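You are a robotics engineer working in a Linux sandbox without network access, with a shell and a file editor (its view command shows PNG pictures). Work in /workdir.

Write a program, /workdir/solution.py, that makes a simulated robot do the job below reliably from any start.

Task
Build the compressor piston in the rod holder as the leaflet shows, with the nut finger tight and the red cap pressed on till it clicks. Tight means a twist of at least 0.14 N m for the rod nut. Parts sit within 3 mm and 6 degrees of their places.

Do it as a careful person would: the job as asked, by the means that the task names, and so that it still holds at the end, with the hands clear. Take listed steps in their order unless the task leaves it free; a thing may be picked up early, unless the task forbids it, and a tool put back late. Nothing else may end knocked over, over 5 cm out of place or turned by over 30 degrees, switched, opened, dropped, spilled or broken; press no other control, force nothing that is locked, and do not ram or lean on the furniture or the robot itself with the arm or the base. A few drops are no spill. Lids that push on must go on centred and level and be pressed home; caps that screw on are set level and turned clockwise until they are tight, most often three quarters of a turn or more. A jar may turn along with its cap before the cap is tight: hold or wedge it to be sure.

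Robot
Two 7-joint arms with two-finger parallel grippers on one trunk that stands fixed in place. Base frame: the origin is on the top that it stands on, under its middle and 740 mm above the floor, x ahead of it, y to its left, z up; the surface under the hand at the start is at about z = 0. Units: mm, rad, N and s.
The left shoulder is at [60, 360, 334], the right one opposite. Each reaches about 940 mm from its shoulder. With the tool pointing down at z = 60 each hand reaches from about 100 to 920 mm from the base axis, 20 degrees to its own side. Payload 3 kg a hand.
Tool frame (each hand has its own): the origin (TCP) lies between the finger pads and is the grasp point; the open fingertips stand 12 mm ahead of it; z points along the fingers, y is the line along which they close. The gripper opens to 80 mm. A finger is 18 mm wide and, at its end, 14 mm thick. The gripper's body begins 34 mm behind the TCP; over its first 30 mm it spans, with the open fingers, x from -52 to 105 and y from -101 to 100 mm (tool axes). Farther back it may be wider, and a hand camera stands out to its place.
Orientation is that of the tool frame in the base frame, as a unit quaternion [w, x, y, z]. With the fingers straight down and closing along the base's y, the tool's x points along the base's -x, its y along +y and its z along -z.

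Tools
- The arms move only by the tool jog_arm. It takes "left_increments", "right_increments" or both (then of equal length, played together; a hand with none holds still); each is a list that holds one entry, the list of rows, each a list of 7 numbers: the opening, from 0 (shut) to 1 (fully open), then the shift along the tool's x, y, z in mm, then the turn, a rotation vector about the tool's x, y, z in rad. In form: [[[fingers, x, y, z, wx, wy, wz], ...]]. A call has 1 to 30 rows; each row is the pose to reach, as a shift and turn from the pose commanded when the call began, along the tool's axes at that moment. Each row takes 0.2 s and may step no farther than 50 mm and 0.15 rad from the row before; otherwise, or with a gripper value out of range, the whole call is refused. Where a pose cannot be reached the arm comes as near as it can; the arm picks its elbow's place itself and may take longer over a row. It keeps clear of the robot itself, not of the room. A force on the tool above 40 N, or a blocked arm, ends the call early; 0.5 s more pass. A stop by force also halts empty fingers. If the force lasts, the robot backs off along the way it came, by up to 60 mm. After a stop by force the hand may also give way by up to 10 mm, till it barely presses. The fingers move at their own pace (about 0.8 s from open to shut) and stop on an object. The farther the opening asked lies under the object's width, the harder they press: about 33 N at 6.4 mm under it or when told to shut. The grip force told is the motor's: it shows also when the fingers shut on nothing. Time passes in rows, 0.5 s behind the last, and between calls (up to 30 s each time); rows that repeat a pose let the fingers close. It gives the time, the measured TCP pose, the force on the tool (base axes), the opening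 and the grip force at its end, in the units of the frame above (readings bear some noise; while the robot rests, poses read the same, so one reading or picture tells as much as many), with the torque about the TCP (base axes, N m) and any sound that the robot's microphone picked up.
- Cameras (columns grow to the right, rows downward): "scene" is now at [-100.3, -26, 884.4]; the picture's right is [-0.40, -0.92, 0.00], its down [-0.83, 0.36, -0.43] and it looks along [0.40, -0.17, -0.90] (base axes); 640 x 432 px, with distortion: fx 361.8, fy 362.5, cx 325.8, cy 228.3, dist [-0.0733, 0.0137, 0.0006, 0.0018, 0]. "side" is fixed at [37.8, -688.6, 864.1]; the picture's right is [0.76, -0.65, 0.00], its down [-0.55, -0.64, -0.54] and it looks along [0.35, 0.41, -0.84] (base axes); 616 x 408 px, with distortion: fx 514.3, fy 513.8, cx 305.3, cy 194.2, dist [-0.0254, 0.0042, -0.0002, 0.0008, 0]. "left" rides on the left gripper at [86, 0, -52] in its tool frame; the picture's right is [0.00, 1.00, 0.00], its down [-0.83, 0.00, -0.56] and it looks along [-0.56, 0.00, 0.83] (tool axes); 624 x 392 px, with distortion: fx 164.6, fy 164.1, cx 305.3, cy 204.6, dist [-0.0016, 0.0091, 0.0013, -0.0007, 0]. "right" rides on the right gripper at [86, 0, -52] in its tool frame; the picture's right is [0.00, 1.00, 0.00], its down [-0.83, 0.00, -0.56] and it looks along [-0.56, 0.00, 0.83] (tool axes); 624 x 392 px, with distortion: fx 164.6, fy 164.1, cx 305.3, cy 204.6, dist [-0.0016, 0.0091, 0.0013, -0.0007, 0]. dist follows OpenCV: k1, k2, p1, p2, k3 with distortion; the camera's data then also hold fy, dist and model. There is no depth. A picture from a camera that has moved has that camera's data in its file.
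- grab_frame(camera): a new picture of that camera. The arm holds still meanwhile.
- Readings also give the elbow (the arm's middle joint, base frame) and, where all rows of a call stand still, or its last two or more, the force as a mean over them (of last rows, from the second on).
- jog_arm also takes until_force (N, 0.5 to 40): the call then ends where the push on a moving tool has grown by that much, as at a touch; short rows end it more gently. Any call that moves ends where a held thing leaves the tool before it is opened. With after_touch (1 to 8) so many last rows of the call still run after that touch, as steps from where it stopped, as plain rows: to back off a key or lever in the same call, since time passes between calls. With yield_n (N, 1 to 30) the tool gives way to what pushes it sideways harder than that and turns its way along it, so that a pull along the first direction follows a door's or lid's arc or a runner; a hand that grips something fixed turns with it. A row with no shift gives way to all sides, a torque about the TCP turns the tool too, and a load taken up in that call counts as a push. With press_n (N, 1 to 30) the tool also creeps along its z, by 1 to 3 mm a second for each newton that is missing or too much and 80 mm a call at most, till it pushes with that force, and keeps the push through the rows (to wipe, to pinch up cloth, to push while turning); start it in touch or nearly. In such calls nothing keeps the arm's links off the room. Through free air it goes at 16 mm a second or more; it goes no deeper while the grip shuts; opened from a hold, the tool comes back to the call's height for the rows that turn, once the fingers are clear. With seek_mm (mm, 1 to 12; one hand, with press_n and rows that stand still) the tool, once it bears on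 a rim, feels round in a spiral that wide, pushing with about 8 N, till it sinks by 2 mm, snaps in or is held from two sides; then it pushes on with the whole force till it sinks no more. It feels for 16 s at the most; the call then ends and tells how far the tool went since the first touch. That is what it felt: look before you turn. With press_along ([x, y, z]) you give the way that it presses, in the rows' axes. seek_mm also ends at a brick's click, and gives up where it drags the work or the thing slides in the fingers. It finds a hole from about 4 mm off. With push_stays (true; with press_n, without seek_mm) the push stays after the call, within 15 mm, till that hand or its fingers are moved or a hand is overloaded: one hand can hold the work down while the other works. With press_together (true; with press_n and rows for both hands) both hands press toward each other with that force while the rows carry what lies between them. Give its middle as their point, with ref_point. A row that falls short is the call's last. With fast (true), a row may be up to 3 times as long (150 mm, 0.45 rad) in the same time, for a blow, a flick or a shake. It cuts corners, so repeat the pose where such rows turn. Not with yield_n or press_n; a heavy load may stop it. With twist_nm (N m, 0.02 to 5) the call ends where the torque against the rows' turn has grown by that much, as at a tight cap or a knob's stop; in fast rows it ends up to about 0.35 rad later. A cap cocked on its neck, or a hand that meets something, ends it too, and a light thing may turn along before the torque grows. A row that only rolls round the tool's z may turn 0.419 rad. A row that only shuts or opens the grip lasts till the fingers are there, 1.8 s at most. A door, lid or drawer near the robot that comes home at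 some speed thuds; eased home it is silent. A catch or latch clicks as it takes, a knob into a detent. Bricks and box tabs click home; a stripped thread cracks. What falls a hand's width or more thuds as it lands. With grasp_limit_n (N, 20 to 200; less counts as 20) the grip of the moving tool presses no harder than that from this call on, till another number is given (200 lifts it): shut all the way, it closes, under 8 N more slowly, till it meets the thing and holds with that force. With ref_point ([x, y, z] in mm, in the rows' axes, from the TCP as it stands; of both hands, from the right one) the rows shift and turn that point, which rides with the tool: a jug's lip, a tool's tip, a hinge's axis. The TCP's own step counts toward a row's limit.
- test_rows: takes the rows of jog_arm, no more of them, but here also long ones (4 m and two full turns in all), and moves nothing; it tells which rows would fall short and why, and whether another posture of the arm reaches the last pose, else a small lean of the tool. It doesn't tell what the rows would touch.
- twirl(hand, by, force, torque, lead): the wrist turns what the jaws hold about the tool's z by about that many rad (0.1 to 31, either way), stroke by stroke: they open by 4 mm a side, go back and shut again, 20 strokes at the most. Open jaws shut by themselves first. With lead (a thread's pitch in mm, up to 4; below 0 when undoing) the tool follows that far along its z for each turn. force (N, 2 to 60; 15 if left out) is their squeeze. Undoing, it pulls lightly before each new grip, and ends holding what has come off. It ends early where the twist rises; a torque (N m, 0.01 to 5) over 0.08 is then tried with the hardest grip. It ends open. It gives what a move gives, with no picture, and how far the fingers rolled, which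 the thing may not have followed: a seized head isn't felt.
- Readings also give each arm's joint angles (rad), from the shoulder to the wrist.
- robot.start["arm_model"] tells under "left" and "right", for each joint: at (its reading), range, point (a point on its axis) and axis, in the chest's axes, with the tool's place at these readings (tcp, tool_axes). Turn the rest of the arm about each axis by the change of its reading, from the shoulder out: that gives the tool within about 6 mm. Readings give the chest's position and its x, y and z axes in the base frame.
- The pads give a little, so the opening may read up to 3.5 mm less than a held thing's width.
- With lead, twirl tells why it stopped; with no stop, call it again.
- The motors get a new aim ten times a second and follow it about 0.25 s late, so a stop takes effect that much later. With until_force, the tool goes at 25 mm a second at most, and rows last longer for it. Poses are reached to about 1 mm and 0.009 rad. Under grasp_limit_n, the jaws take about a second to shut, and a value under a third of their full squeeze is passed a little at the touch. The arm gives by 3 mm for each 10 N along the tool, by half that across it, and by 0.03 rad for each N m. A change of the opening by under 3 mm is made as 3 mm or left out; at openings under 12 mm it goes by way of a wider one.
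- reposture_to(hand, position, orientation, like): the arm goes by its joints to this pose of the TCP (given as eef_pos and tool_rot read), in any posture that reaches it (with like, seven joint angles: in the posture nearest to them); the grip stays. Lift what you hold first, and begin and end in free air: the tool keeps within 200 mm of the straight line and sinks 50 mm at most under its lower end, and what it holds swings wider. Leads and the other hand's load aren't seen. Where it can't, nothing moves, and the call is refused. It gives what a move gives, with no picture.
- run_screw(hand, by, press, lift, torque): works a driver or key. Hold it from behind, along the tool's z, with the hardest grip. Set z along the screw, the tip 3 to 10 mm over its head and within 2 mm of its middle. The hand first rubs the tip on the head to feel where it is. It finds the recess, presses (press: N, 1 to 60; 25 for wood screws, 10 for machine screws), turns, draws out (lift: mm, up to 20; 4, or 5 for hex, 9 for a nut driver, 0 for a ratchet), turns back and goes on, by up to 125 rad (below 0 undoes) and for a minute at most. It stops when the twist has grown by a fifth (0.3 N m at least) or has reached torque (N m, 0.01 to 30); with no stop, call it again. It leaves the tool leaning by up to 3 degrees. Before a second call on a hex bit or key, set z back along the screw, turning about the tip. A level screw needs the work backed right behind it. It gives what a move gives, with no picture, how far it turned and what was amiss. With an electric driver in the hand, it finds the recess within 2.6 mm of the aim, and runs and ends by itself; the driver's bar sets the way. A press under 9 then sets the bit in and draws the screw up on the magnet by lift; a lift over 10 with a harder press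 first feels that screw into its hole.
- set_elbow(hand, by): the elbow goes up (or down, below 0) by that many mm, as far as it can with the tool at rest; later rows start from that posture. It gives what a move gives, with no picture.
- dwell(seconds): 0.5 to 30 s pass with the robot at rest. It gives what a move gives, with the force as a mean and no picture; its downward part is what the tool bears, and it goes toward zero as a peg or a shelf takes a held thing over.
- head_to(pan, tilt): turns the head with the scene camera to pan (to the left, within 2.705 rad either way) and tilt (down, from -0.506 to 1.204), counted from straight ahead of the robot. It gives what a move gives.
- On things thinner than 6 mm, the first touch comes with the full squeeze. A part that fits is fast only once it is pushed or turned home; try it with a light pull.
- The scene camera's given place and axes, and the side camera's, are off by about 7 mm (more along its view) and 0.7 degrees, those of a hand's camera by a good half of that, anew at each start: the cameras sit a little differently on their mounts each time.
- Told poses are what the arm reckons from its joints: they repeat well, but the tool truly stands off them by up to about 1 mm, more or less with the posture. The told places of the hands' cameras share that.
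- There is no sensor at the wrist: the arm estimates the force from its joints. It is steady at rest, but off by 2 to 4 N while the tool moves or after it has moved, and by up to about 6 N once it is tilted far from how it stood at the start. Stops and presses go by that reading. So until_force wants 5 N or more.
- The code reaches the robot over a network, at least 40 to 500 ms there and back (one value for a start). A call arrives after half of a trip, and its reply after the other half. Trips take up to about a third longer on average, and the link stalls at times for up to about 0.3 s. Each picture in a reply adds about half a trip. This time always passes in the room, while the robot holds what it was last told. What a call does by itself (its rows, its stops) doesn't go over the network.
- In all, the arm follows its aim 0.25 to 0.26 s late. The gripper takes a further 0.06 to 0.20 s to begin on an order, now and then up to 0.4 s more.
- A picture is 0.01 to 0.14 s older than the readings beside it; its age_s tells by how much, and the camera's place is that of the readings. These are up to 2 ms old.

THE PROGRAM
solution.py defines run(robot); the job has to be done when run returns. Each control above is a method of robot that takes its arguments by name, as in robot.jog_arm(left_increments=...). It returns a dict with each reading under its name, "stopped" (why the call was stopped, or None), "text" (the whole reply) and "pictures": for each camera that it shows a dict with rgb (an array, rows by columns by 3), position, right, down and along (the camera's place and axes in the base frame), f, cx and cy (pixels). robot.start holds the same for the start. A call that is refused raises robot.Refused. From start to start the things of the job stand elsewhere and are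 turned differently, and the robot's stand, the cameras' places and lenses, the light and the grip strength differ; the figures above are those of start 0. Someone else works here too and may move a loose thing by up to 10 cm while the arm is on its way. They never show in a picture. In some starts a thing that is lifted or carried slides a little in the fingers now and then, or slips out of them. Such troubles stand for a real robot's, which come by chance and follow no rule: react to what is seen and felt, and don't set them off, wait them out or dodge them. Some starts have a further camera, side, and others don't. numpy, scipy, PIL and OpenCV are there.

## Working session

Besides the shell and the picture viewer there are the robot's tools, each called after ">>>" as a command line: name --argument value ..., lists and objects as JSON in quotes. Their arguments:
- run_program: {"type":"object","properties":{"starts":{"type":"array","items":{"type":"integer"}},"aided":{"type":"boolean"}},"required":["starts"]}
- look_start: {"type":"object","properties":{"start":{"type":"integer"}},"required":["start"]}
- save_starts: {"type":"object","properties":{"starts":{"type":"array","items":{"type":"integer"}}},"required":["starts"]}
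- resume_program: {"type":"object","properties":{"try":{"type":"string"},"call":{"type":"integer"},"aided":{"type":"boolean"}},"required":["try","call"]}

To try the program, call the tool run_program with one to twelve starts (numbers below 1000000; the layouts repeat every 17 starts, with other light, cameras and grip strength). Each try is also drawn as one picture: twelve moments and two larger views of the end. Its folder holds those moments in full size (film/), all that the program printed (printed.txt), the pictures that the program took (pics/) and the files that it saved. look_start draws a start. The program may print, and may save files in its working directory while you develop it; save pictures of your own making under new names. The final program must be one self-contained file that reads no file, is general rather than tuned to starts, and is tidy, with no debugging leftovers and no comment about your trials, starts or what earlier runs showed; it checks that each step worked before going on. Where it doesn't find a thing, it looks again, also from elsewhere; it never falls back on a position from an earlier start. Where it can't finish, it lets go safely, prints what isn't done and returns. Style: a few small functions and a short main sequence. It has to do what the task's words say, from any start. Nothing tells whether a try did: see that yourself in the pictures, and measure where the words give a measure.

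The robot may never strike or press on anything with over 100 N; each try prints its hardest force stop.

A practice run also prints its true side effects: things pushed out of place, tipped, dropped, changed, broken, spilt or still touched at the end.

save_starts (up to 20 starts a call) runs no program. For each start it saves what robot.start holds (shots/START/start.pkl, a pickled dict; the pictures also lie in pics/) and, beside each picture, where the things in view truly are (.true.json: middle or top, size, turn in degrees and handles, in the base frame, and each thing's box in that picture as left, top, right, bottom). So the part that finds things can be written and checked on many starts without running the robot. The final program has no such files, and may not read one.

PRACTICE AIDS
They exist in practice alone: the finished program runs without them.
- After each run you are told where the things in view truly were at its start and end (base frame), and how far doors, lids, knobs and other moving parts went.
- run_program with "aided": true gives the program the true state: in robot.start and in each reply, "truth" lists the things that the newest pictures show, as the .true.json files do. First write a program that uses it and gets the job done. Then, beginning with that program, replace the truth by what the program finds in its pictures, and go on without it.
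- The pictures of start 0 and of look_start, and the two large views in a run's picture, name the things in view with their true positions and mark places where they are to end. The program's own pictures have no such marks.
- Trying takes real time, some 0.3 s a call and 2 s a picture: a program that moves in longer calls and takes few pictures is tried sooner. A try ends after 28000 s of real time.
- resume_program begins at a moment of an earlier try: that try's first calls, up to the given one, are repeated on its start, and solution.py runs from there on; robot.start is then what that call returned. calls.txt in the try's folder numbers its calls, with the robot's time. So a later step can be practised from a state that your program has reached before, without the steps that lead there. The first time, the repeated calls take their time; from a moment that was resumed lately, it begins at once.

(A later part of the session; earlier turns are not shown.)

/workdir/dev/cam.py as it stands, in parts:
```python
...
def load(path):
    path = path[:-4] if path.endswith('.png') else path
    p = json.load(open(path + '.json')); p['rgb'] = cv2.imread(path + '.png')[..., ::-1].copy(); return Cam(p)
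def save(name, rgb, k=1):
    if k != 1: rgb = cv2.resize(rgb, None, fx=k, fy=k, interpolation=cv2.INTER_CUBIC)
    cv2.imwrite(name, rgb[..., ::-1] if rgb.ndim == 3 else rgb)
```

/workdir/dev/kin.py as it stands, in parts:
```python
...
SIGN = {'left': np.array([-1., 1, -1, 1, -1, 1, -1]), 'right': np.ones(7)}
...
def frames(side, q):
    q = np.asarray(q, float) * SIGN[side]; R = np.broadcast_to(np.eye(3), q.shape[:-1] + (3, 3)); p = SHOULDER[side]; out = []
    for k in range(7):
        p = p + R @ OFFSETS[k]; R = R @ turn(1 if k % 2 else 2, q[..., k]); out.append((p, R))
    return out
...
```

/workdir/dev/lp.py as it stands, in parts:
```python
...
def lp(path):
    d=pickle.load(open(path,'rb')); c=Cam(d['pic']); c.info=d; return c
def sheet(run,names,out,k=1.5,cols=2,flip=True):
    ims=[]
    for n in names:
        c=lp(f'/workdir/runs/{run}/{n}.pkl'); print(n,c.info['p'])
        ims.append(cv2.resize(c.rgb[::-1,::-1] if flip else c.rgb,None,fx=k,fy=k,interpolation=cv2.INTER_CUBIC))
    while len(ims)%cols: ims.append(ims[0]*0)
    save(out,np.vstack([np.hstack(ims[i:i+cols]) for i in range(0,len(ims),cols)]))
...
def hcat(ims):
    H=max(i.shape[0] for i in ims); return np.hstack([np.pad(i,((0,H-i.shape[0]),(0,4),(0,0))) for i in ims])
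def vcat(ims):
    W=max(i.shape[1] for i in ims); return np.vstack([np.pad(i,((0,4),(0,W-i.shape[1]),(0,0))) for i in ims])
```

>>> resume_program --try "017_start0" --call 407 --aided true

```text
start 0: the program ran to its end; ended at 717 s after 31 calls; force stops 0; side effects: none; picture: runs/018_start0/film.png
truly, at the start (base frame, mm): piston rod middle [528.0, 51.0, 103.0], turned -88.0 degrees; bottom plate middle [250.0, -138.0, 10.0], turned -68.0 degrees; rider band middle [255.0, -507.0, 6.0], turned -111.0 degrees; ring carrier middle [222.0, -47.0, 7.0], turned -96.0 degrees; scraper ring middle [389.0, -435.0, 4.0], turned -71.0 degrees; ring carrier middle [178.0, 35.0, 7.0], turned -78.0 degrees; sealing ring middle [179.0, -260.0, 4.0], turned -81.0 degrees; ring carrier middle [282.0, 39.0, 7.0], turned -114.0 degrees; sealing ring middle [213.0, -360.0, 4.0], turned -95.0 degrees; band carrier middle [369.0, 21.0, 9.0], turned -79.0 degrees; rider band middle [390.0, -526.0, 6.0], turned -98.0 degrees; dowel pin middle [529.0, 1.0, 21.0], turned -88.0 degrees; dowel pin middle [531.0, -29.0, 21.0], turned -88.0 degrees; top plate middle [336.0, 162.0, 5.0], turned -111.0 degrees; rod washer middle [532.0, -61.0, 20.0], turned -88.0 degrees; rod nut middle [269.0, -215.0, 6.0], turned -104.0 degrees
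truly, at the end (base frame, mm): piston rod middle [360.0, -180.0, 103.0], turned -90.0 degrees; bottom plate middle [360.0, -180.0, 90.0], turned -92.0 degrees; rider band middle [360.0, -180.0, 94.0], turned 17.0 degrees; ring carrier middle [360.0, -180.0, 107.0], turned -60.0 degrees; scraper ring middle [360.0, -180.0, 109.0], turned 114.0 degrees; ring carrier middle [360.0, -180.0, 120.0], turned -43.0 degrees; sealing ring middle [360.0, -180.0, 122.0], turned 5.0 degrees; ring carrier middle [360.0, -180.0, 133.0], turned -105.0 degrees; sealing ring middle [213.0, -360.0, 4.0], turned -95.0 degrees; band carrier middle [360.0, -180.0, 149.0], turned -76.0 degrees; rider band middle [360.0, -179.0, 151.0], turned 67.0 degrees; dowel pin middle [356.0, -164.0, 155.0], turned -65.0 degrees; dowel pin middle [363.0, -196.0, 155.0], turned 116.0 degrees; top plate middle [360.0, -180.0, 162.0], turned -75.0 degrees; rod washer middle [359.0, -180.0, 169.0], turned -46.0 degrees; rod nut middle [360.0, -180.0, 177.0], turned 112.0 degrees
as far along as the tool got
   cap_down10 [ 361.1 -179.2  204.7] [-0.8  4.7 -0.6] w 18.0 [([360.0, -179.0, 193.0], [186.0, 200.0], 0, 25.0)]
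[ 360.2 -180.   191.1] (['heard: snap'], ['stopped', 'text', 'time', "right joints allow a turn about the tool's z of", 'chest position', 'chest axes', 'head pan, tilt', 'heard', 'stops so far', 'stopped in row 4 (right hand)', 'truth', 'pictures'])
stopped: stopped in row 4 (right hand): the force on the tool changed by as much as was asked; the commanded pose now lies on the row's line, as far along as the tool got
   cap_down15 [ 361.5 -179.1  204.7] [-0.8  4.6 -0.8] w 18.0 [([361.0, -179.0, 193.0], [186.0, 200.0], 0, 25.0)]
[ 360.6 -179.8  191.1] ([], ['stopped', 'text', 'time', "right joints allow a turn about the tool's z of", 'chest position', 'chest axes', 'head pan, tilt', 'stops so far', 'stopped in row 4 (right hand)', 'truth', 'pictures'])
stopped: stopped in row 5 (right hand): the force on the tool changed by as much as was asked; the commanded pose now lies on the row's line, as far along as the tool got
   cap_down20 [ 361.9 -179.6  204.6] [-1.5  4.2 -0.8] w 18.0 [([361.0, -179.0, 193.0], [186.0, 200.0], 0, 25.0)]
[ 361.  -180.3  191. ] ([], ['stopped', 'text', 'time', "right joints allow a turn about the tool's z of", 'chest position', 'chest axes', 'head pan, tilt', 'stops so far', 'stopped in row 5 (right hand)', 'truth', 'pictures'])
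stopped: stopped in row 7 (right hand): the force on the tool changed by as much as was asked; the commanded pose now lies on the row's line, as far along as the tool got
   cap_down28 [ 362.1 -179.3  204.1] [-0.7  2.7 -1.3] w 18.0 [([361.0, -179.0, 193.0], [186.0, 200.0], 1, 26.0)]
[ 361.3 -180.   190.5] ([], ['stopped', 'text', 'time', "right joints allow a turn about the tool's z of", 'chest position', 'chest axes', 'head pan, tilt', 'stops so far', 'stopped in row 7 (right hand)', 'truth', 'pictures'])
stopped: stopped in row 3 (right hand): the force on the tool changed by as much as was asked; the commanded pose now lies on the row's line, as far along as the tool got
   cap_pull [ 361.2 -178.8  204.1] [ 0.1  2.4 -0.8] w 18.0 [([360.0, -179.0, 193.0], [186.0, 200.0], 1, 26.0)]
[ 360.4 -179.5  190.5] ([], ['stopped', 'text', 'time', "right joints allow a turn about the tool's z of", 'chest position', 'chest axes', 'head pan, tilt', 'stops so far', 'stopped in row 3 (right hand)', 'truth', 'pictures'])
   cap_done [ 361.5 -179.4  253.4] [-0.5  3.8 -1.1] w 40.0 []
```

```bash
cd /workdir; head -9 runs/018_start0/printed.txt | cut -c1-220; sed -e 's/T \[[^]]*\]//' runs/018_start0/log.txt | cut -c1-300 | sed -n '1,5p;14,20p'; cat > /tmp/a.py <<'E'
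from lp import *
sheet('018_start0',['cap_above','cap_open','cap_over','cap_done'],'/workdir/v/a.png',k=1.5)
sheet('013_start0',['p11_above','p11_side','p11_done','wash_above','wash_over','wash_done'],'/workdir/v/b.png',k=1.5)
E
dev/py /tmp/a.py
```

```text
cap pick G [ 410.9 -281.     4.9]
   w 18.0 G [ 410.8 -281.1   40. ] [411.0, -281.0, 42.0]
   cap_over [ 360.6 -179.7  218.9] [-1.4  4.2 -0.5] w 18.0 [([360.0, -180.0, 207.0], [200.0, 214.0], 0, 25.0)]
stopped: stopped in row 11 (right hand): the force on the tool changed by as much as was asked; the commanded pose now lies on the row's line, as far along as the tool got
   cap_down5 [ 361.1 -179.1  205.7] [-0.1  4.8  0. ] w 18.0 [([360.0, -179.0, 194.0], [187.0, 201.0], 0, 25.0)]
[ 360.2 -179.8  192.1] ([], ['stopped', 'text', 'time', "right joints allow a turn about the tool's z of", 'chest position', 'chest axes', 'head pan, tilt', 'stops so far', 'stopped in row 11 (right hand)', 'truth', 'pic
stopped: stopped in row 4 (right hand): the force on the tool changed by as much as was asked; the commanded pose now lies on the row's line, as far along as the tool got
   cap_down10 [ 361.1 -179.2  204.7] [-0.8  4.7 -0.6] w 18.0 [([360.0, -179.0, 193.0], [186.0, 200.0], 0, 25.0)]
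[ 360.2 -180.   191.1] (['heard: snap'], ['stopped', 'text', 'time', "right joints allow a turn about the tool's z of", 'chest position', 'chest axes', 'head pan, tilt', 'heard', 'stops so far', 'stopped in row 4 (right 
1 jog_arm l t 683.4 p [358.2, 6.1, 337.9] w 80.0 0.2 F [-0.1, 3.0, 1.5]  q [-0.39, 1.72, 2.14, 2.2, -1.35, 2.13, -3.64]  left hand out of reach, approached as far as the arm can: row 13 (row 13: joint 2, 7 at its end (1 is at the shoulder); short by 16.0 mm and 0.14 rad) | stops so far: 7, the harde
2 jog_arm l t 686.6 p [82.9, 237.2, 336.8] w 80.0 0.0 F [0.3, 2.3, 1.3]  q [-1.21, 1.73, 2.86, 3.01, -0.3, 1.86, -3.05]  left hand out of reach, approached as far as the arm can: row 9 (row 9: joint 2, 3, 4 at its end (1 is at the shoulder); short by 15.0 mm and 0.017 rad) | stops so far: 7, the har
3 jog_arm r t 689.2 p [411.7, -282.0, 313.1] w 80.0 0.1 F [0.0, 1.3, -2.5]  q [-1.41, -0.92, 1.07, 2.47, 1.09, 1.99, 0.43]  stops so far: 7, the hardest at 55 N
4 reposture_to r t 690.2 p [411.6, -281.8, 253.3] w 80.0 0.0 F [-1.2, 3.0, -1.7]  q [-1.4, -0.82, 1.19, 2.55, 1.12, 1.8, 0.4] {'like': [-1.42, -0.85, 1.2, 2.54, 1.14, 1.83, 0.38]} stops so far: 7, the hardest at 55 N
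5 jog_arm r t 691.0 p [411.6, -281.9, 253.3] w 80.0 0.1 F [-1.3, 3.1, -1.8]  q [-1.4, -0.82, 1.19, 2.55, 1.12, 1.8, 0.4]  stops so far: 7, the hardest at 55 N
14 jog_arm r t 703.1 p [360.9, -179.2, 253.6] w 18.0 33.1 F [-1.2, 2.5, -1.6]  q [-0.99, -0.65, 1.48, 2.29, 0.34, 1.66, -0.57]  stops so far: 7, the hardest at 55 N
15 jog_arm r t 704.1 p [360.6, -179.7, 218.9] w 18.0 32.9 F [-1.4, 4.2, -0.5]  q [-1.06, -0.66, 1.57, 2.32, 0.38, 1.58, -0.57]  stops so far: 7, the hardest at 55 N
16 grab_frame {'camera': 'right'} taken
17 jog_arm r t 707.0 p [361.1, -179.1, 205.7] w 18.0 32.9 F [-0.1, 4.8, 0.0]  q [-1.09, -0.67, 1.62, 2.33, 0.4, 1.56, -0.57] {'until_force': 5} stops so far: 7, the hardest at 55 N | stopped in row 11 (right hand): the force on the tool changed by as much as was asked; the commanded pose now lies on
18 grab_frame {'camera': 'right'} taken
19 jog_arm r t 708.5 p [361.1, -179.2, 204.7] w 18.0 33.1 F [-0.8, 4.7, -0.6]  q [-1.09, -0.66, 1.62, 2.33, 0.4, 1.56, -0.57] {'until_force': 10} heard: snap | stops so far: 7, the hardest at 55 N | stopped in row 4 (right hand): the force on the tool changed by as much as was asked; the commanded p
20 grab_frame {'camera': 'right'} taken
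cap_above [ 410.6 -282.3   68.6]
cap_open [ 411.3 -282.1   18.5]
cap_over [ 360.6 -179.7  218.9]
cap_done [ 361.5 -179.4  253.4]
p11_above [336.  162.8  68.7]
p11_side [ 359.7 -140.2  217.4]
p11_done [ 356.9 -180.4  207.2]
wash_above [532.2 -61.5  59.1]
wash_over [ 359.8 -179.7  212.4]
wash_done [ 359.1 -180.3  215.1]
```

View /workdir/v/a.png

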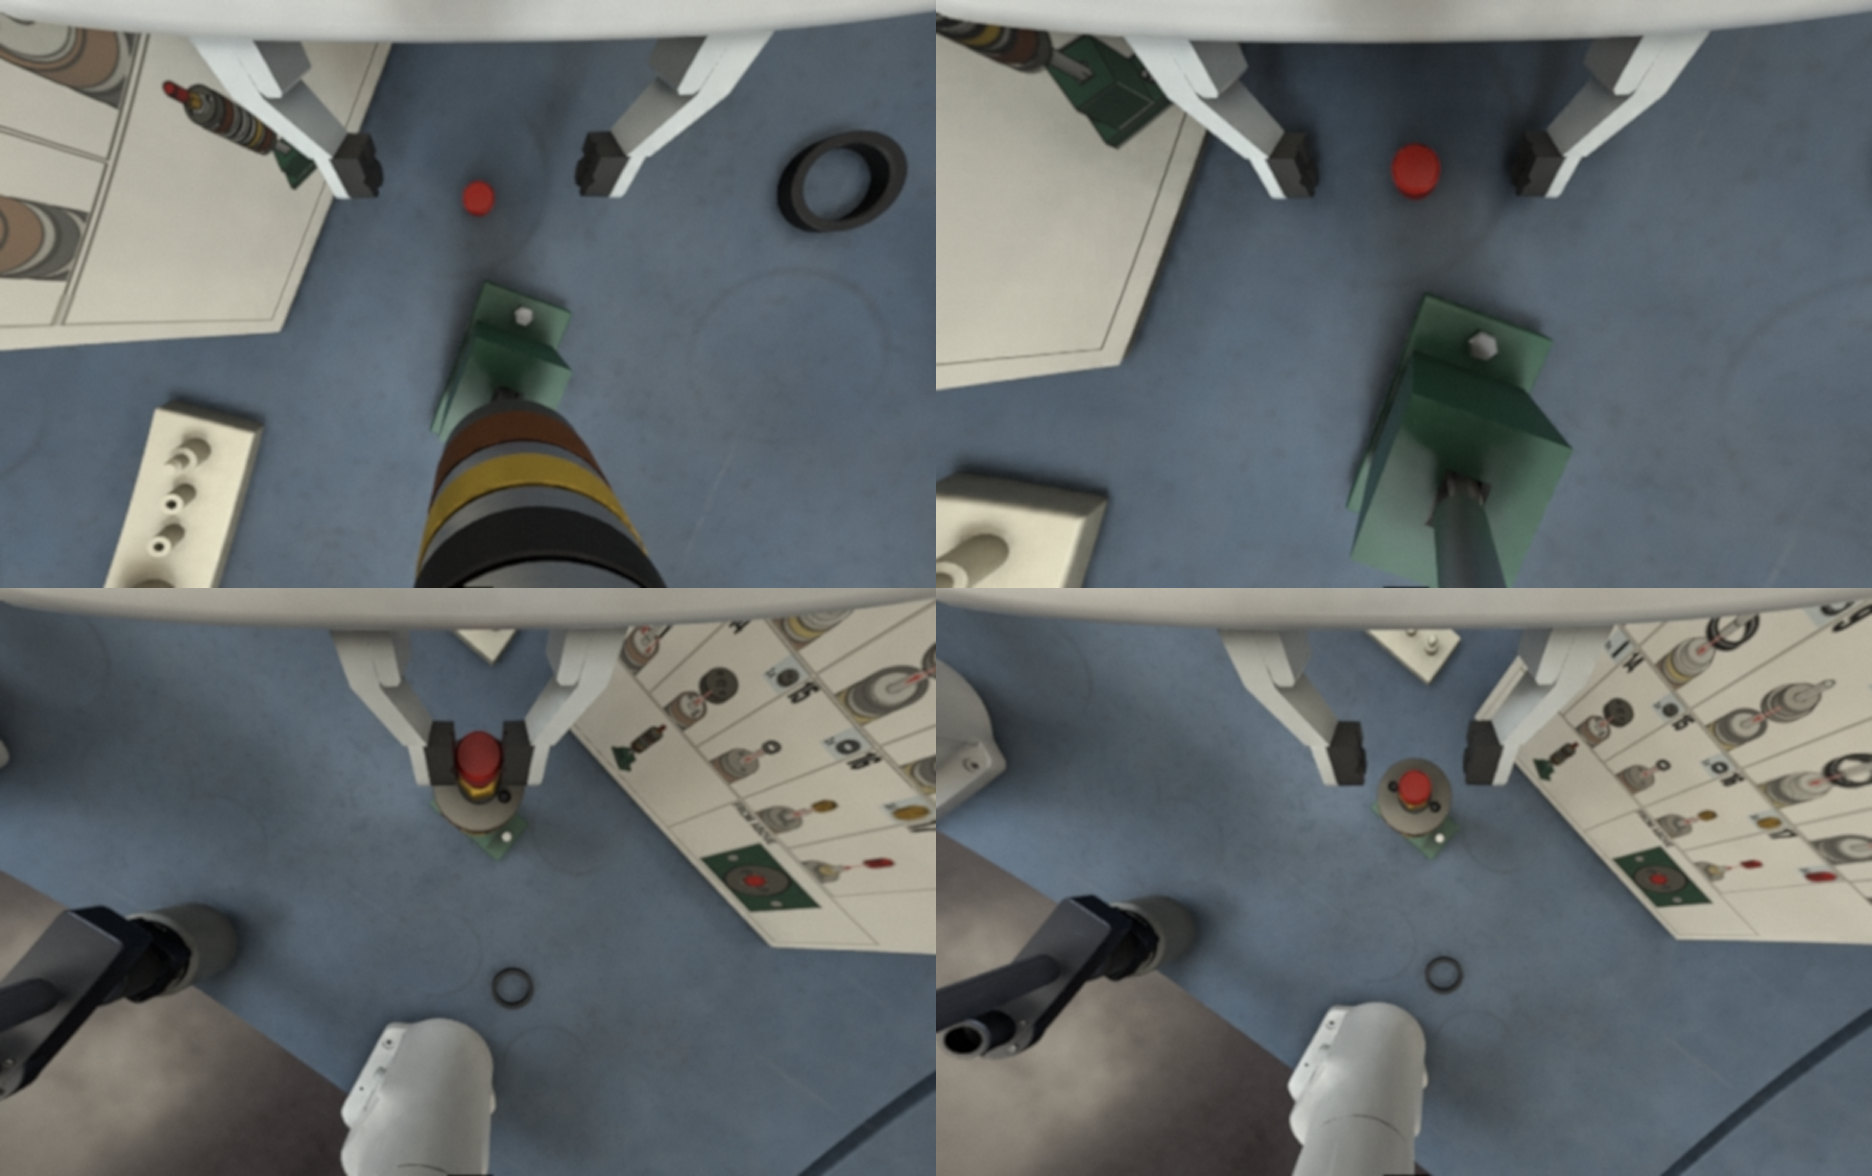

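View /workdir/v/b.png

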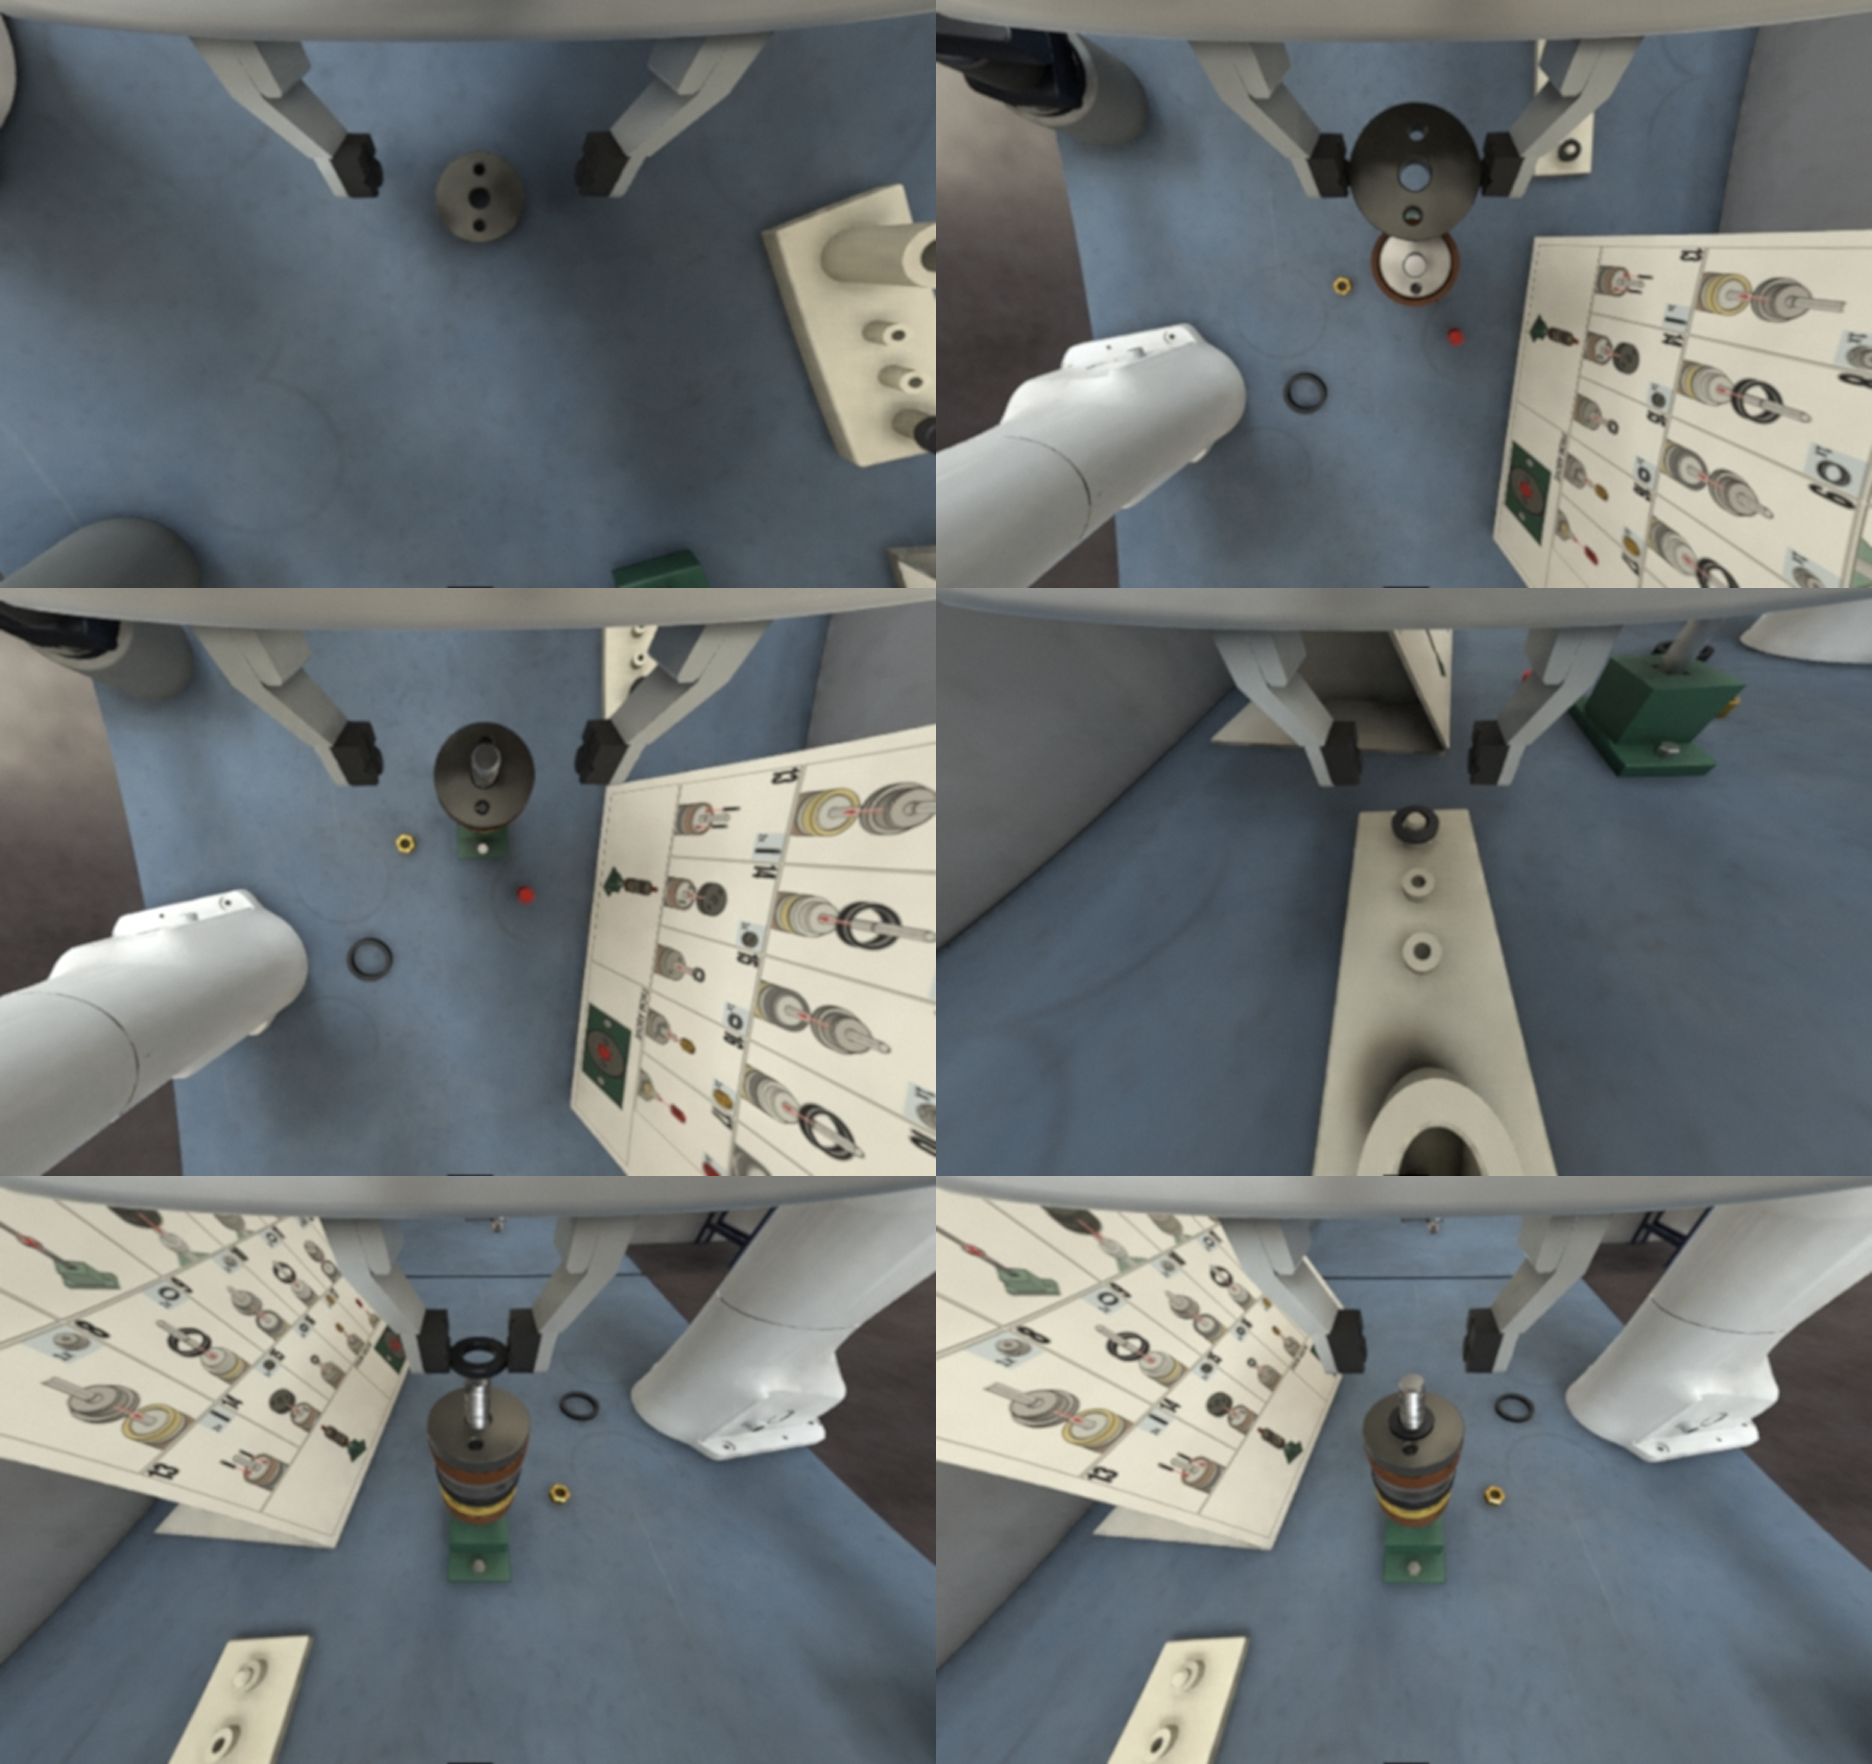

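```bash
cd /workdir; cat > /tmp/a.py <<'E'
import re,glob,ast
exec(open('/workdir/dev/base.py').read()); exec(open('/workdir/dev/kin.py').read())
pairs=[]
for f in sorted(glob.glob('/workdir/runs/*/log.txt')):
    last={}
    for l in open(f):
        m=re.match(r'(\d+) (\w+) ([lr]) t .* q (\[[^]]*\])(.*)',l)
        if not m: continue
        q=np.array(ast.literal_eval(m[4])); s=m[3]
        if s in last and m[2]=='jog_arm' and 'out of reach' not in m[5] and 'passed its limit' not in m[5]: pairs.append((f[14:17],m[1],'left' if s=='l' else 'right',last[s],q))
        last[s]=q
def fk(side,q):
    f=frames(side,q); return f[6][0],f[6][1],f
def jac(side,q):
    p,R,f=fk(side,q)
    ax=np.array([f[k][1][:,1 if k%2 else 2]*SIGN[side][k] for k in range(7)]); o=np.array([f[k][0] for k in range(7)])
    o[6]=p
    return p,R,np.vstack([np.cross(ax,p-o).T,ax.T])
def follow(side,q,q1,n=12):
    p0,R0,_=fk(side,q); p1,R1,_=fk(side,q1); w=Rot.from_matrix(R1@R0.T).as_rotvec()
    for i in range(1,n+1):
        for it in range(2):
            p,R,J=jac(side,q); e=np.r_[p0+(p1-p0)*i/n-p,Rot.from_matrix(Rot.from_rotvec(w*i/n).as_matrix()@R0@R.T).as_rotvec()]
            q=q+np.linalg.pinv(J)@e
    return q,np.linalg.norm(p1-p0),np.linalg.norm(w)
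for run,n,side,a,b in pairs:
    q,d,w=follow(side,a,b)
    if d>60 or w>0.3: print(run,n,side[0],int(d),round(w,2),'err',np.abs(q-b).max().round(2),'move',np.abs(a-b).max().round(2),a,b,(b-q).round(2) if np.abs(q-b).max()>0.08 else '')
E
python /tmp/a.py | cut -c1-210 | awk 'NR%2==0' | head -70
```

```text
005 11 r 299 0.02 err 0.01 move 0.95 [ 0.62  0.32  0.1   1.89 -0.04  0.93  0.72] [ 0.52 -0.63  0.02  2.67  0.01  1.09  0.53] 
005 16 l 129 0.0 err 0.04 move 0.31 [ 1.03  0.36 -0.45  2.1   1.22  1.3  -2.41] [ 0.94  0.05 -0.53  2.36  0.99  1.33 -2.42] 
005 25 r 104 0.0 err 0.01 move 0.37 [ 0.52 -0.3   0.02  2.87  0.    0.58  0.55] [ 0.52 -0.56  0.02  2.76  0.01  0.95  0.54] 
007 5 l 71 0.7 err 0.01 move 1.06 [ 2.79 -0.94 -1.83  2.53  0.2  -0.37 -1.3 ] [ 2.64 -1.06 -1.86  2.13 -0.04  0.69 -1.64] 
007 9 r 98 0.01 err 0.02 move 0.33 [ 0.52 -0.6   0.02  2.71  0.01  1.03  0.53] [ 0.51 -0.4   0.04  2.84  0.03  0.7   0.52] 
008 3 r 111 0.01 err 0.01 move 0.28 [ 0.84 -0.05 -0.16  2.36 -0.24  1.52 -0.27] [ 0.82  0.18 -0.15  2.42 -0.24  1.24 -0.23] 
008 17 r 214 0.01 err 0.02 move 0.67 [ 0.48 -0.3  -0.43  2.6  -0.04  1.53  0.14] [ 0.51  0.37 -0.4   2.62  0.25  0.92 -0.14] 
008 25 r 180 0.01 err 0.01 move 0.78 [-1.2   0.51  2.42  2.7  -0.77  1.52 -0.4 ] [-1.11 -0.26  2.29  2.76 -0.55  0.74 -0.43] 
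008 43 r 180 0.01 err 0.05 move 0.63 [-1.22 -0.4   0.62  2.65  0.09  1.54 -0.24] [-1.25  0.23  0.59  2.7  -0.23  0.99  0.1 ] 
008 54 r 130 0.01 err 0.01 move 0.54 [-0.85 -0.43  1.49  2.38  0.07  1.44 -0.59] [-1.31 -0.6   2.03  2.42  0.27  1.16 -0.64] 
009 3 r 187 0.01 err 0.06 move 0.61 [ 1.58 -0.44 -0.37  2.71 -0.65  1.44 -0.52] [ 1.52  0.17 -0.38  2.75 -0.72  0.83 -0.31] 
009 18 r 103 0.01 err 0.02 move 0.28 [ 1.07 -0.09 -0.29  2.52 -0.52  1.3  -0.48] [ 1.04  0.18 -0.28  2.54 -0.53  1.02 -0.4 ] 
009 26 r 186 0.01 err 0.01 move 0.6 [-0.19 -0.37 -0.41  2.63 -0.14  1.58  0.06] [-0.16  0.19 -0.42  2.71  0.03  0.98 -0.11] 
009 50 r 183 0.02 err 0.01 move 0.62 [-0.04 -0.04  1.12  2.29  0.04  1.59 -0.01] [ 0.17  0.58  0.87  2.33 -0.41  1.22  0.38] 
009 74 r 184 0.01 err 0.03 move 0.55 [-0.88 -0.32  0.34  2.63  0.7   1.35  0.64] [-0.83  0.23  0.36  2.65  0.79  0.82  0.39] 
009 89 r 80 0.01 err 0.02 move 0.39 [-0.26 -0.14  1.04  2.54 -0.41  1.22 -0.57] [-0.22  0.25  0.97  2.52 -0.75  1.2  -0.24] 
010 3 r 186 0.01 err 0.01 move 0.6 [-0.19 -0.37 -0.41  2.63 -0.14  1.58  0.05] [-0.17  0.19 -0.42  2.71  0.03  0.98 -0.11] 
010 16 r 199 0.01 err 0.01 move 0.66 [-0.25  0.27 -0.49  2.67 -0.04  0.92 -0.21] [-0.26 -0.36 -0.49  2.61 -0.26  1.58 -0.04] 
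010 27 r 101 0.01 err 0.0 move 0.48 [-0.2   0.3   0.94  2.51 -0.79  1.2  -0.2 ] [-0.24 -0.18  1.03  2.54 -0.38  1.23 -0.61] 
010 39 r 202 0.01 err 0.03 move 0.73 [ 0.17  0.64  0.86  2.33 -0.46  1.2   0.41] [-0.25 -0.09  1.32  2.29  0.08  1.59 -0.04] 
010 50 r 88 0.01 err 0.01 move 0.49 [-0.3   0.28  1.05  2.52 -0.77  1.22 -0.22] [-0.36 -0.21  1.14  2.54 -0.35  1.21 -0.64] 
010 62 r 200 0.01 err 0.01 move 0.58 [-0.45  0.27 -0.    2.63  0.9   0.85  0.3 ] [-0.48 -0.31 -0.06  2.65  0.61  1.28  0.72] 
010 73 r 87 0.01 err 0.01 move 0.42 [-0.22  0.24  0.97  2.52 -0.73  1.2  -0.25] [-0.25 -0.18  1.04  2.54 -0.38  1.23 -0.6 ] 
010 85 r 198 0.01 err 0.0 move 0.42 [ 0.18  0.98  1.05  2.1  -0.64  1.39  0.69] [-0.08  0.73  1.47  2.08 -0.36  1.7   0.65] 
010 96 r 72 0.01 err 0.0 move 0.26 [-0.65  0.76  1.44  2.46 -1.06  1.62  0.  ] [-0.83  0.73  1.7   2.45 -0.94  1.74 -0.08] 
010 108 r 198 0.01 err 0.02 move 1.03 [-1.57 -0.14  2.17  2.97  0.51  0.85 -0.1 ] [-2.04  0.89  2.44  2.92 -0.14  1.62  0.65] 
010 119 r 72 0.01 err 0.05 move 0.33 [-1.37 -0.16  2.15  2.56 -0.42  1.05 -0.5 ] [-1.3   0.17  2.1   2.52 -0.61  1.36 -0.39] 
011 10 r 198 0.01 err 0.01 move 0.32 [ 0.24  0.9   0.89  1.92 -0.58  1.45  0.45] [ 0.04  0.58  1.18  1.89 -0.34  1.76  0.37] 
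011 34 r 201 0.01 err 0.0 move 0.84 [-0.04  0.08  0.04  2.97 -0.01  0.8   0.  ] [-0.03 -0.68  0.04  2.89  0.01  1.64 -0.02] 
011 52 r 183 0.02 err 0.0 move 0.36 [ 0.22  0.4   0.94  1.93 -0.66  1.67 -0.36] [ 0.36  0.76  0.76  1.94 -0.9   1.46 -0.14] 
011 75 r 186 0.01 err 0.02 move 0.61 [ 0.08 -0.2  -0.79  2.47  0.42  1.32  0.7 ] [ 0.03  0.41 -0.68  2.45  0.89  1.14  0.18] 
011 98 r 173 0.01 err 0.0 move 0.34 [ 1.77  0.61 -1.24  1.97  0.67  1.06  1.79] [ 1.53  0.86 -0.9   1.97  0.96  0.81  1.64] 
011 106 r 233 0.01 err 0.18 move 0.88 [ 1.76  0.6  -1.24  1.97  0.66  1.06  1.8 ] [ 2.64  0.92 -2.03  2.71  0.89  1.15  1.49] [-0.15  0.18  0.13 -0.02  0.17  0.14 -0.13]
011 124 r 162 0.01 err 0.01 move 0.36 [ 1.51  0.78 -0.9   2.05  0.91  0.77  1.61] [ 1.78  0.54 -1.26  2.04  0.61  1.02  1.78] 
012 36 r 175 0.02 err 0.0 move 0.43 [ 1.46  0.75 -0.88  2.11  0.91  0.73  1.55] [ 1.79  0.47 -1.31  2.11  0.56  0.97  1.75] 
013 4 r 182 0.01 err 0.01 move 0.28 [ 0.57  0.93  0.91  1.16 -0.56  2.06  0.22] [ 0.6   1.15  0.8   1.24 -0.65  1.78  0.24] 
013 29 r 178 0.01 err 0.0 move 0.44 [-1.34 -0.5   1.82  2.11  0.59  0.99  1.73] [-1.68 -0.78  2.26  2.1   0.95  0.73  1.52] 
013 69 r 197 0.01 err 0.0 move 1.01 [-0.44  0.08  0.93  2.95  0.79  0.46 -0.22] [-0.28 -0.85  0.63  2.87  0.74  1.47 -0.11] 
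013 74 r 238 0.01 err 0.03 move 0.63 [-0.44  0.47  0.32  2.47 -0.06  0.94  0.2 ] [-0.46 -0.16  0.35  2.44  0.13  1.56  0.07] 
013 81 r 99 0.02 err 0.13 move 0.91 [ 0.06  0.13 -0.09  3.04 -0.84 -0.04  1.08] [ 0.97  0.36 -0.58  3.   -0.88 -0.26  1.54] [ 0.05  0.02 -0.07 -0.02 -0.13 -0.01  0.11]
014 13 r 226 0.01 err 0.04 move 0.74 [-0.74 -0.39  0.38  2.67  0.67  1.42  0.55] [-0.69  0.35  0.39  2.67  0.73  0.72  0.3 ] 
014 19 r 198 0.01 err 0.06 move 1.39 [-0.56 -0.74  0.6   2.9   0.49  0.94 -0.16] [-0.66  0.2   0.39  2.9  -0.9   0.1   0.86] 
015 13 l 100 0.01 err 0.1 move 0.28 [ 2.2   0.71 -1.04  2.15  0.95  0.68  1.18] [ 2.01  0.85 -0.76  1.97  0.96  0.59  1.27] [-0.07 -0.06  0.08  0.01 -0.1  -0.06  0.05]
017 5 l 62 0.01 err 0.0 move 0.1 [ 0.31  0.55  0.83  1.9  -0.53  0.94 -2.43] [ 0.26  0.45  0.9   1.87 -0.44  1.04 -2.48] 
017 8 l 192 0.01 err 0.0 move 0.31 [ 0.85  0.68  0.3   1.32 -0.2   1.17  0.48] [ 0.88  0.94  0.25  1.38 -0.26  0.86  0.51] 
017 16 l 112 0.02 err 0.01 move 0.57 [ 0.86  0.68  0.29  1.37 -0.2   1.1   0.48] [ 0.75  0.32  0.33  1.94 -0.13  0.87  0.46] 
018 13 r 200 0.01 err 0.01 move 0.75 [-1.88 -0.85  1.93  2.54  1.46  1.51  0.12] [-1.39 -0.79  1.18  2.55  1.11  1.78  0.4 ] 
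```

```bash
cd /workdir; cat > /tmp/a.py <<'E'
from lp import *
import glob
from scipy.spatial.transform import Rotation as Rot
st=pickle.load(open('shots/3/start.pkl','rb'))
print({k:v for k,v in st['pictures']['left'].items() if k!='rgb'}); print([k for k in st]); print(st['left_eef_pos'],st['left_tool_rot'],st['left_joint angles'])
L=[];W=[]
for f in glob.glob('runs/01[01]_start0/*.pkl'):
    c=lp(f); i=c.info; L.append(i['R'].T@(c.c-i['p'])); W.append(Rot.from_matrix(i['R'].T@c.M.T).as_rotvec())
print(np.mean(L,0),np.std(L,0)); print(Rot.from_rotvec(np.mean(W,0)).as_matrix().T.round(4),np.std(W,0))
for s in range(17):
    st=pickle.load(open(f'shots/{s}/start.pkl','rb'))
    print(s,[(k,p['rgb'].shape[:2],round(p['f']),round(p['cx']),round(p['cy'])) for k,p in st['pictures'].items()][:3], st['chest position'], np.round(st['head pan, tilt'],2))
ims=[]
for s in range(17):
    st=pickle.load(open(f'shots/{s}/start.pkl','rb')); k='right' if s in (0,5,14) else 'left'
    ims.append(cv2.resize(st['pictures'][k]['rgb'][::-1,::-1],(468,294),interpolation=cv2.INTER_AREA))
save('v/a.png',vcat([hcat(ims[i:i+4]) for i in range(0,17,4)]))
E
dev/py /tmp/a.py
```

```text
{'position': array([250. , 499.6, 340.3]), 'right': array([0.0027, 1.    , 0.0019]), 'down': array([ 0.8279, -0.0033,  0.5608]), 'along': array([ 5.608e-01,  1.000e-04, -8.279e-01]), 'f': 164.6, 'cx': 305.3, 'cy': 204.6, 'fy': 164.1, 'dist': array([-0.0016,  0.0091,  0.0013, -0.0007,  0.    ]), 'model': 'radial', 'age_s': 0.042}
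['stopped', 'text', 'time', 'left_eef_pos', 'left_tool_rot', 'left_ft_force', 'left_ft_torque', 'left_gripper_width', 'left_grip_force', 'left_joint angles', 'left_elbow', 'right_eef_pos', 'right_tool_rot', 'right_ft_force', 'right_ft_torque', 'right_gripper_width', 'right_grip_force', 'right_joint angles', 'right_elbow', 'chest position', 'chest axes', 'head pan, tilt', 'pictures', 'arm_model']
[336.5, 500.2, 288.6] [0.0, 0.001, 1.0, 0.001] [0.079, -0.834, -0.546, 2.826, -0.445, 1.114, -0.103]
[ 8.64970954e+01  6.76270892e-02 -5.16505408e+01] [0.23632655 0.38664721 0.21366059]
[[-9.000e-04  1.000e+00 -8.000e-04]
 [-8.272e-01 -1.200e-03 -5.619e-01]
 [-5.619e-01  2.000e-04  8.272e-01]] [0.00078508 0.00134292 0.00071829]
0 [('scene', (432, 640), 362, 326, 228), ('right', (392, 624), 165, 305, 205), ('left', (392, 624), 165, 305, 205)] [-0.1, -0.0, 333.9] [-0.41  1.12]
1 [('scene', (432, 640), 326, 326, 228), ('right', (392, 624), 165, 305, 205), ('left', (392, 624), 165, 305, 205)] [0.2, 0.0, 334.0] [0.49 1.1 ]
2 [('scene', (432, 640), 296, 326, 228), ('right', (392, 624), 165, 305, 205), ('left', (392, 624), 165, 305, 205)] [-0.1, 0.1, 333.9] [0.35 1.06]
3 [('scene', (432, 640), 284, 326, 228), ('right', (392, 624), 165, 305, 205), ('left', (392, 624), 165, 305, 205)] [0.2, 0.1, 334.0] [0.4  1.06]
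4 [('scene', (432, 640), 308, 326, 228), ('right', (392, 624), 165, 305, 205), ('left', (392, 624), 165, 305, 205)] [-0.1, -0.2, 334.1] [0.54 1.05]
5 [('scene', (432, 640), 314, 326, 228), ('right', (392, 624), 165, 305, 205), ('left', (392, 624), 165, 305, 205)] [-0.2, 0.1, 333.9] [-0.56  1.  ]
6 [('scene', (432, 640), 363, 326, 228), ('right', (392, 624), 165, 305, 205), ('left', (392, 624), 165, 305, 205)] [-0.2, -0.0, 334.1] [0.51 1.08]
7 [('scene', (432, 640), 325, 326, 228), ('right', (392, 624), 165, 305, 205), ('left', (392, 624), 165, 305, 205)] [-0.2, 0.0, 333.9] [0.52 1.09]
8 [('scene', (432, 640), 289, 326, 228), ('right', (392, 624), 165, 305, 205), ('left', (392, 624), 165, 305, 205)] [0.1, 0.0, 334.0] [0.32 1.08]
9 [('scene', (432, 640), 311, 326, 228), ('right', (392, 624), 165, 305, 205), ('left', (392, 624), 165, 305, 205)] [-0.1, 0.1, 333.9] [0.49 1.04]
10 [('scene', (432, 640), 369, 326, 228), ('right', (392, 624), 165, 305, 205), ('left', (392, 624), 165, 305, 205)] [0.0, 0.2, 333.8] [0.31 1.08]
11 [('scene', (432, 640), 335, 326, 228), ('right', (392, 624), 165, 305, 205), ('left', (392, 624), 165, 305, 205)] [0.1, -0.1, 334.1] [0.26 1.05]
12 [('scene', (432, 640), 294, 326, 228), ('right', (392, 624), 165, 305, 205), ('left', (392, 624), 165, 305, 205)] [0.1, 0.0, 334.1] [0.34 1.09]
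13 [('scene', (432, 640), 326, 326, 228), ('right', (392, 624), 165, 305, 205), ('left', (392, 624), 165, 305, 205)] [-0.1, 0.1, 333.9] [0.28 1.11]
14 [('scene', (432, 640), 379, 326, 228), ('right', (392, 624), 165, 305, 205), ('left', (392, 624), 165, 305, 205)] [-0.0, 0.0, 333.9] [-0.36  1.13]
15 [('scene', (432, 640), 282, 326, 228), ('right', (392, 624), 165, 305, 205), ('left', (392, 624), 165, 305, 205)] [-0.1, 0.2, 333.8] [0.44 1.09]
16 [('scene', (432, 640), 378, 326, 228), ('right', (392, 624), 165, 305, 205), ('left', (392, 624), 165, 305, 205)] [0.0, -0.1, 334.0] [0.42 1.09]
```

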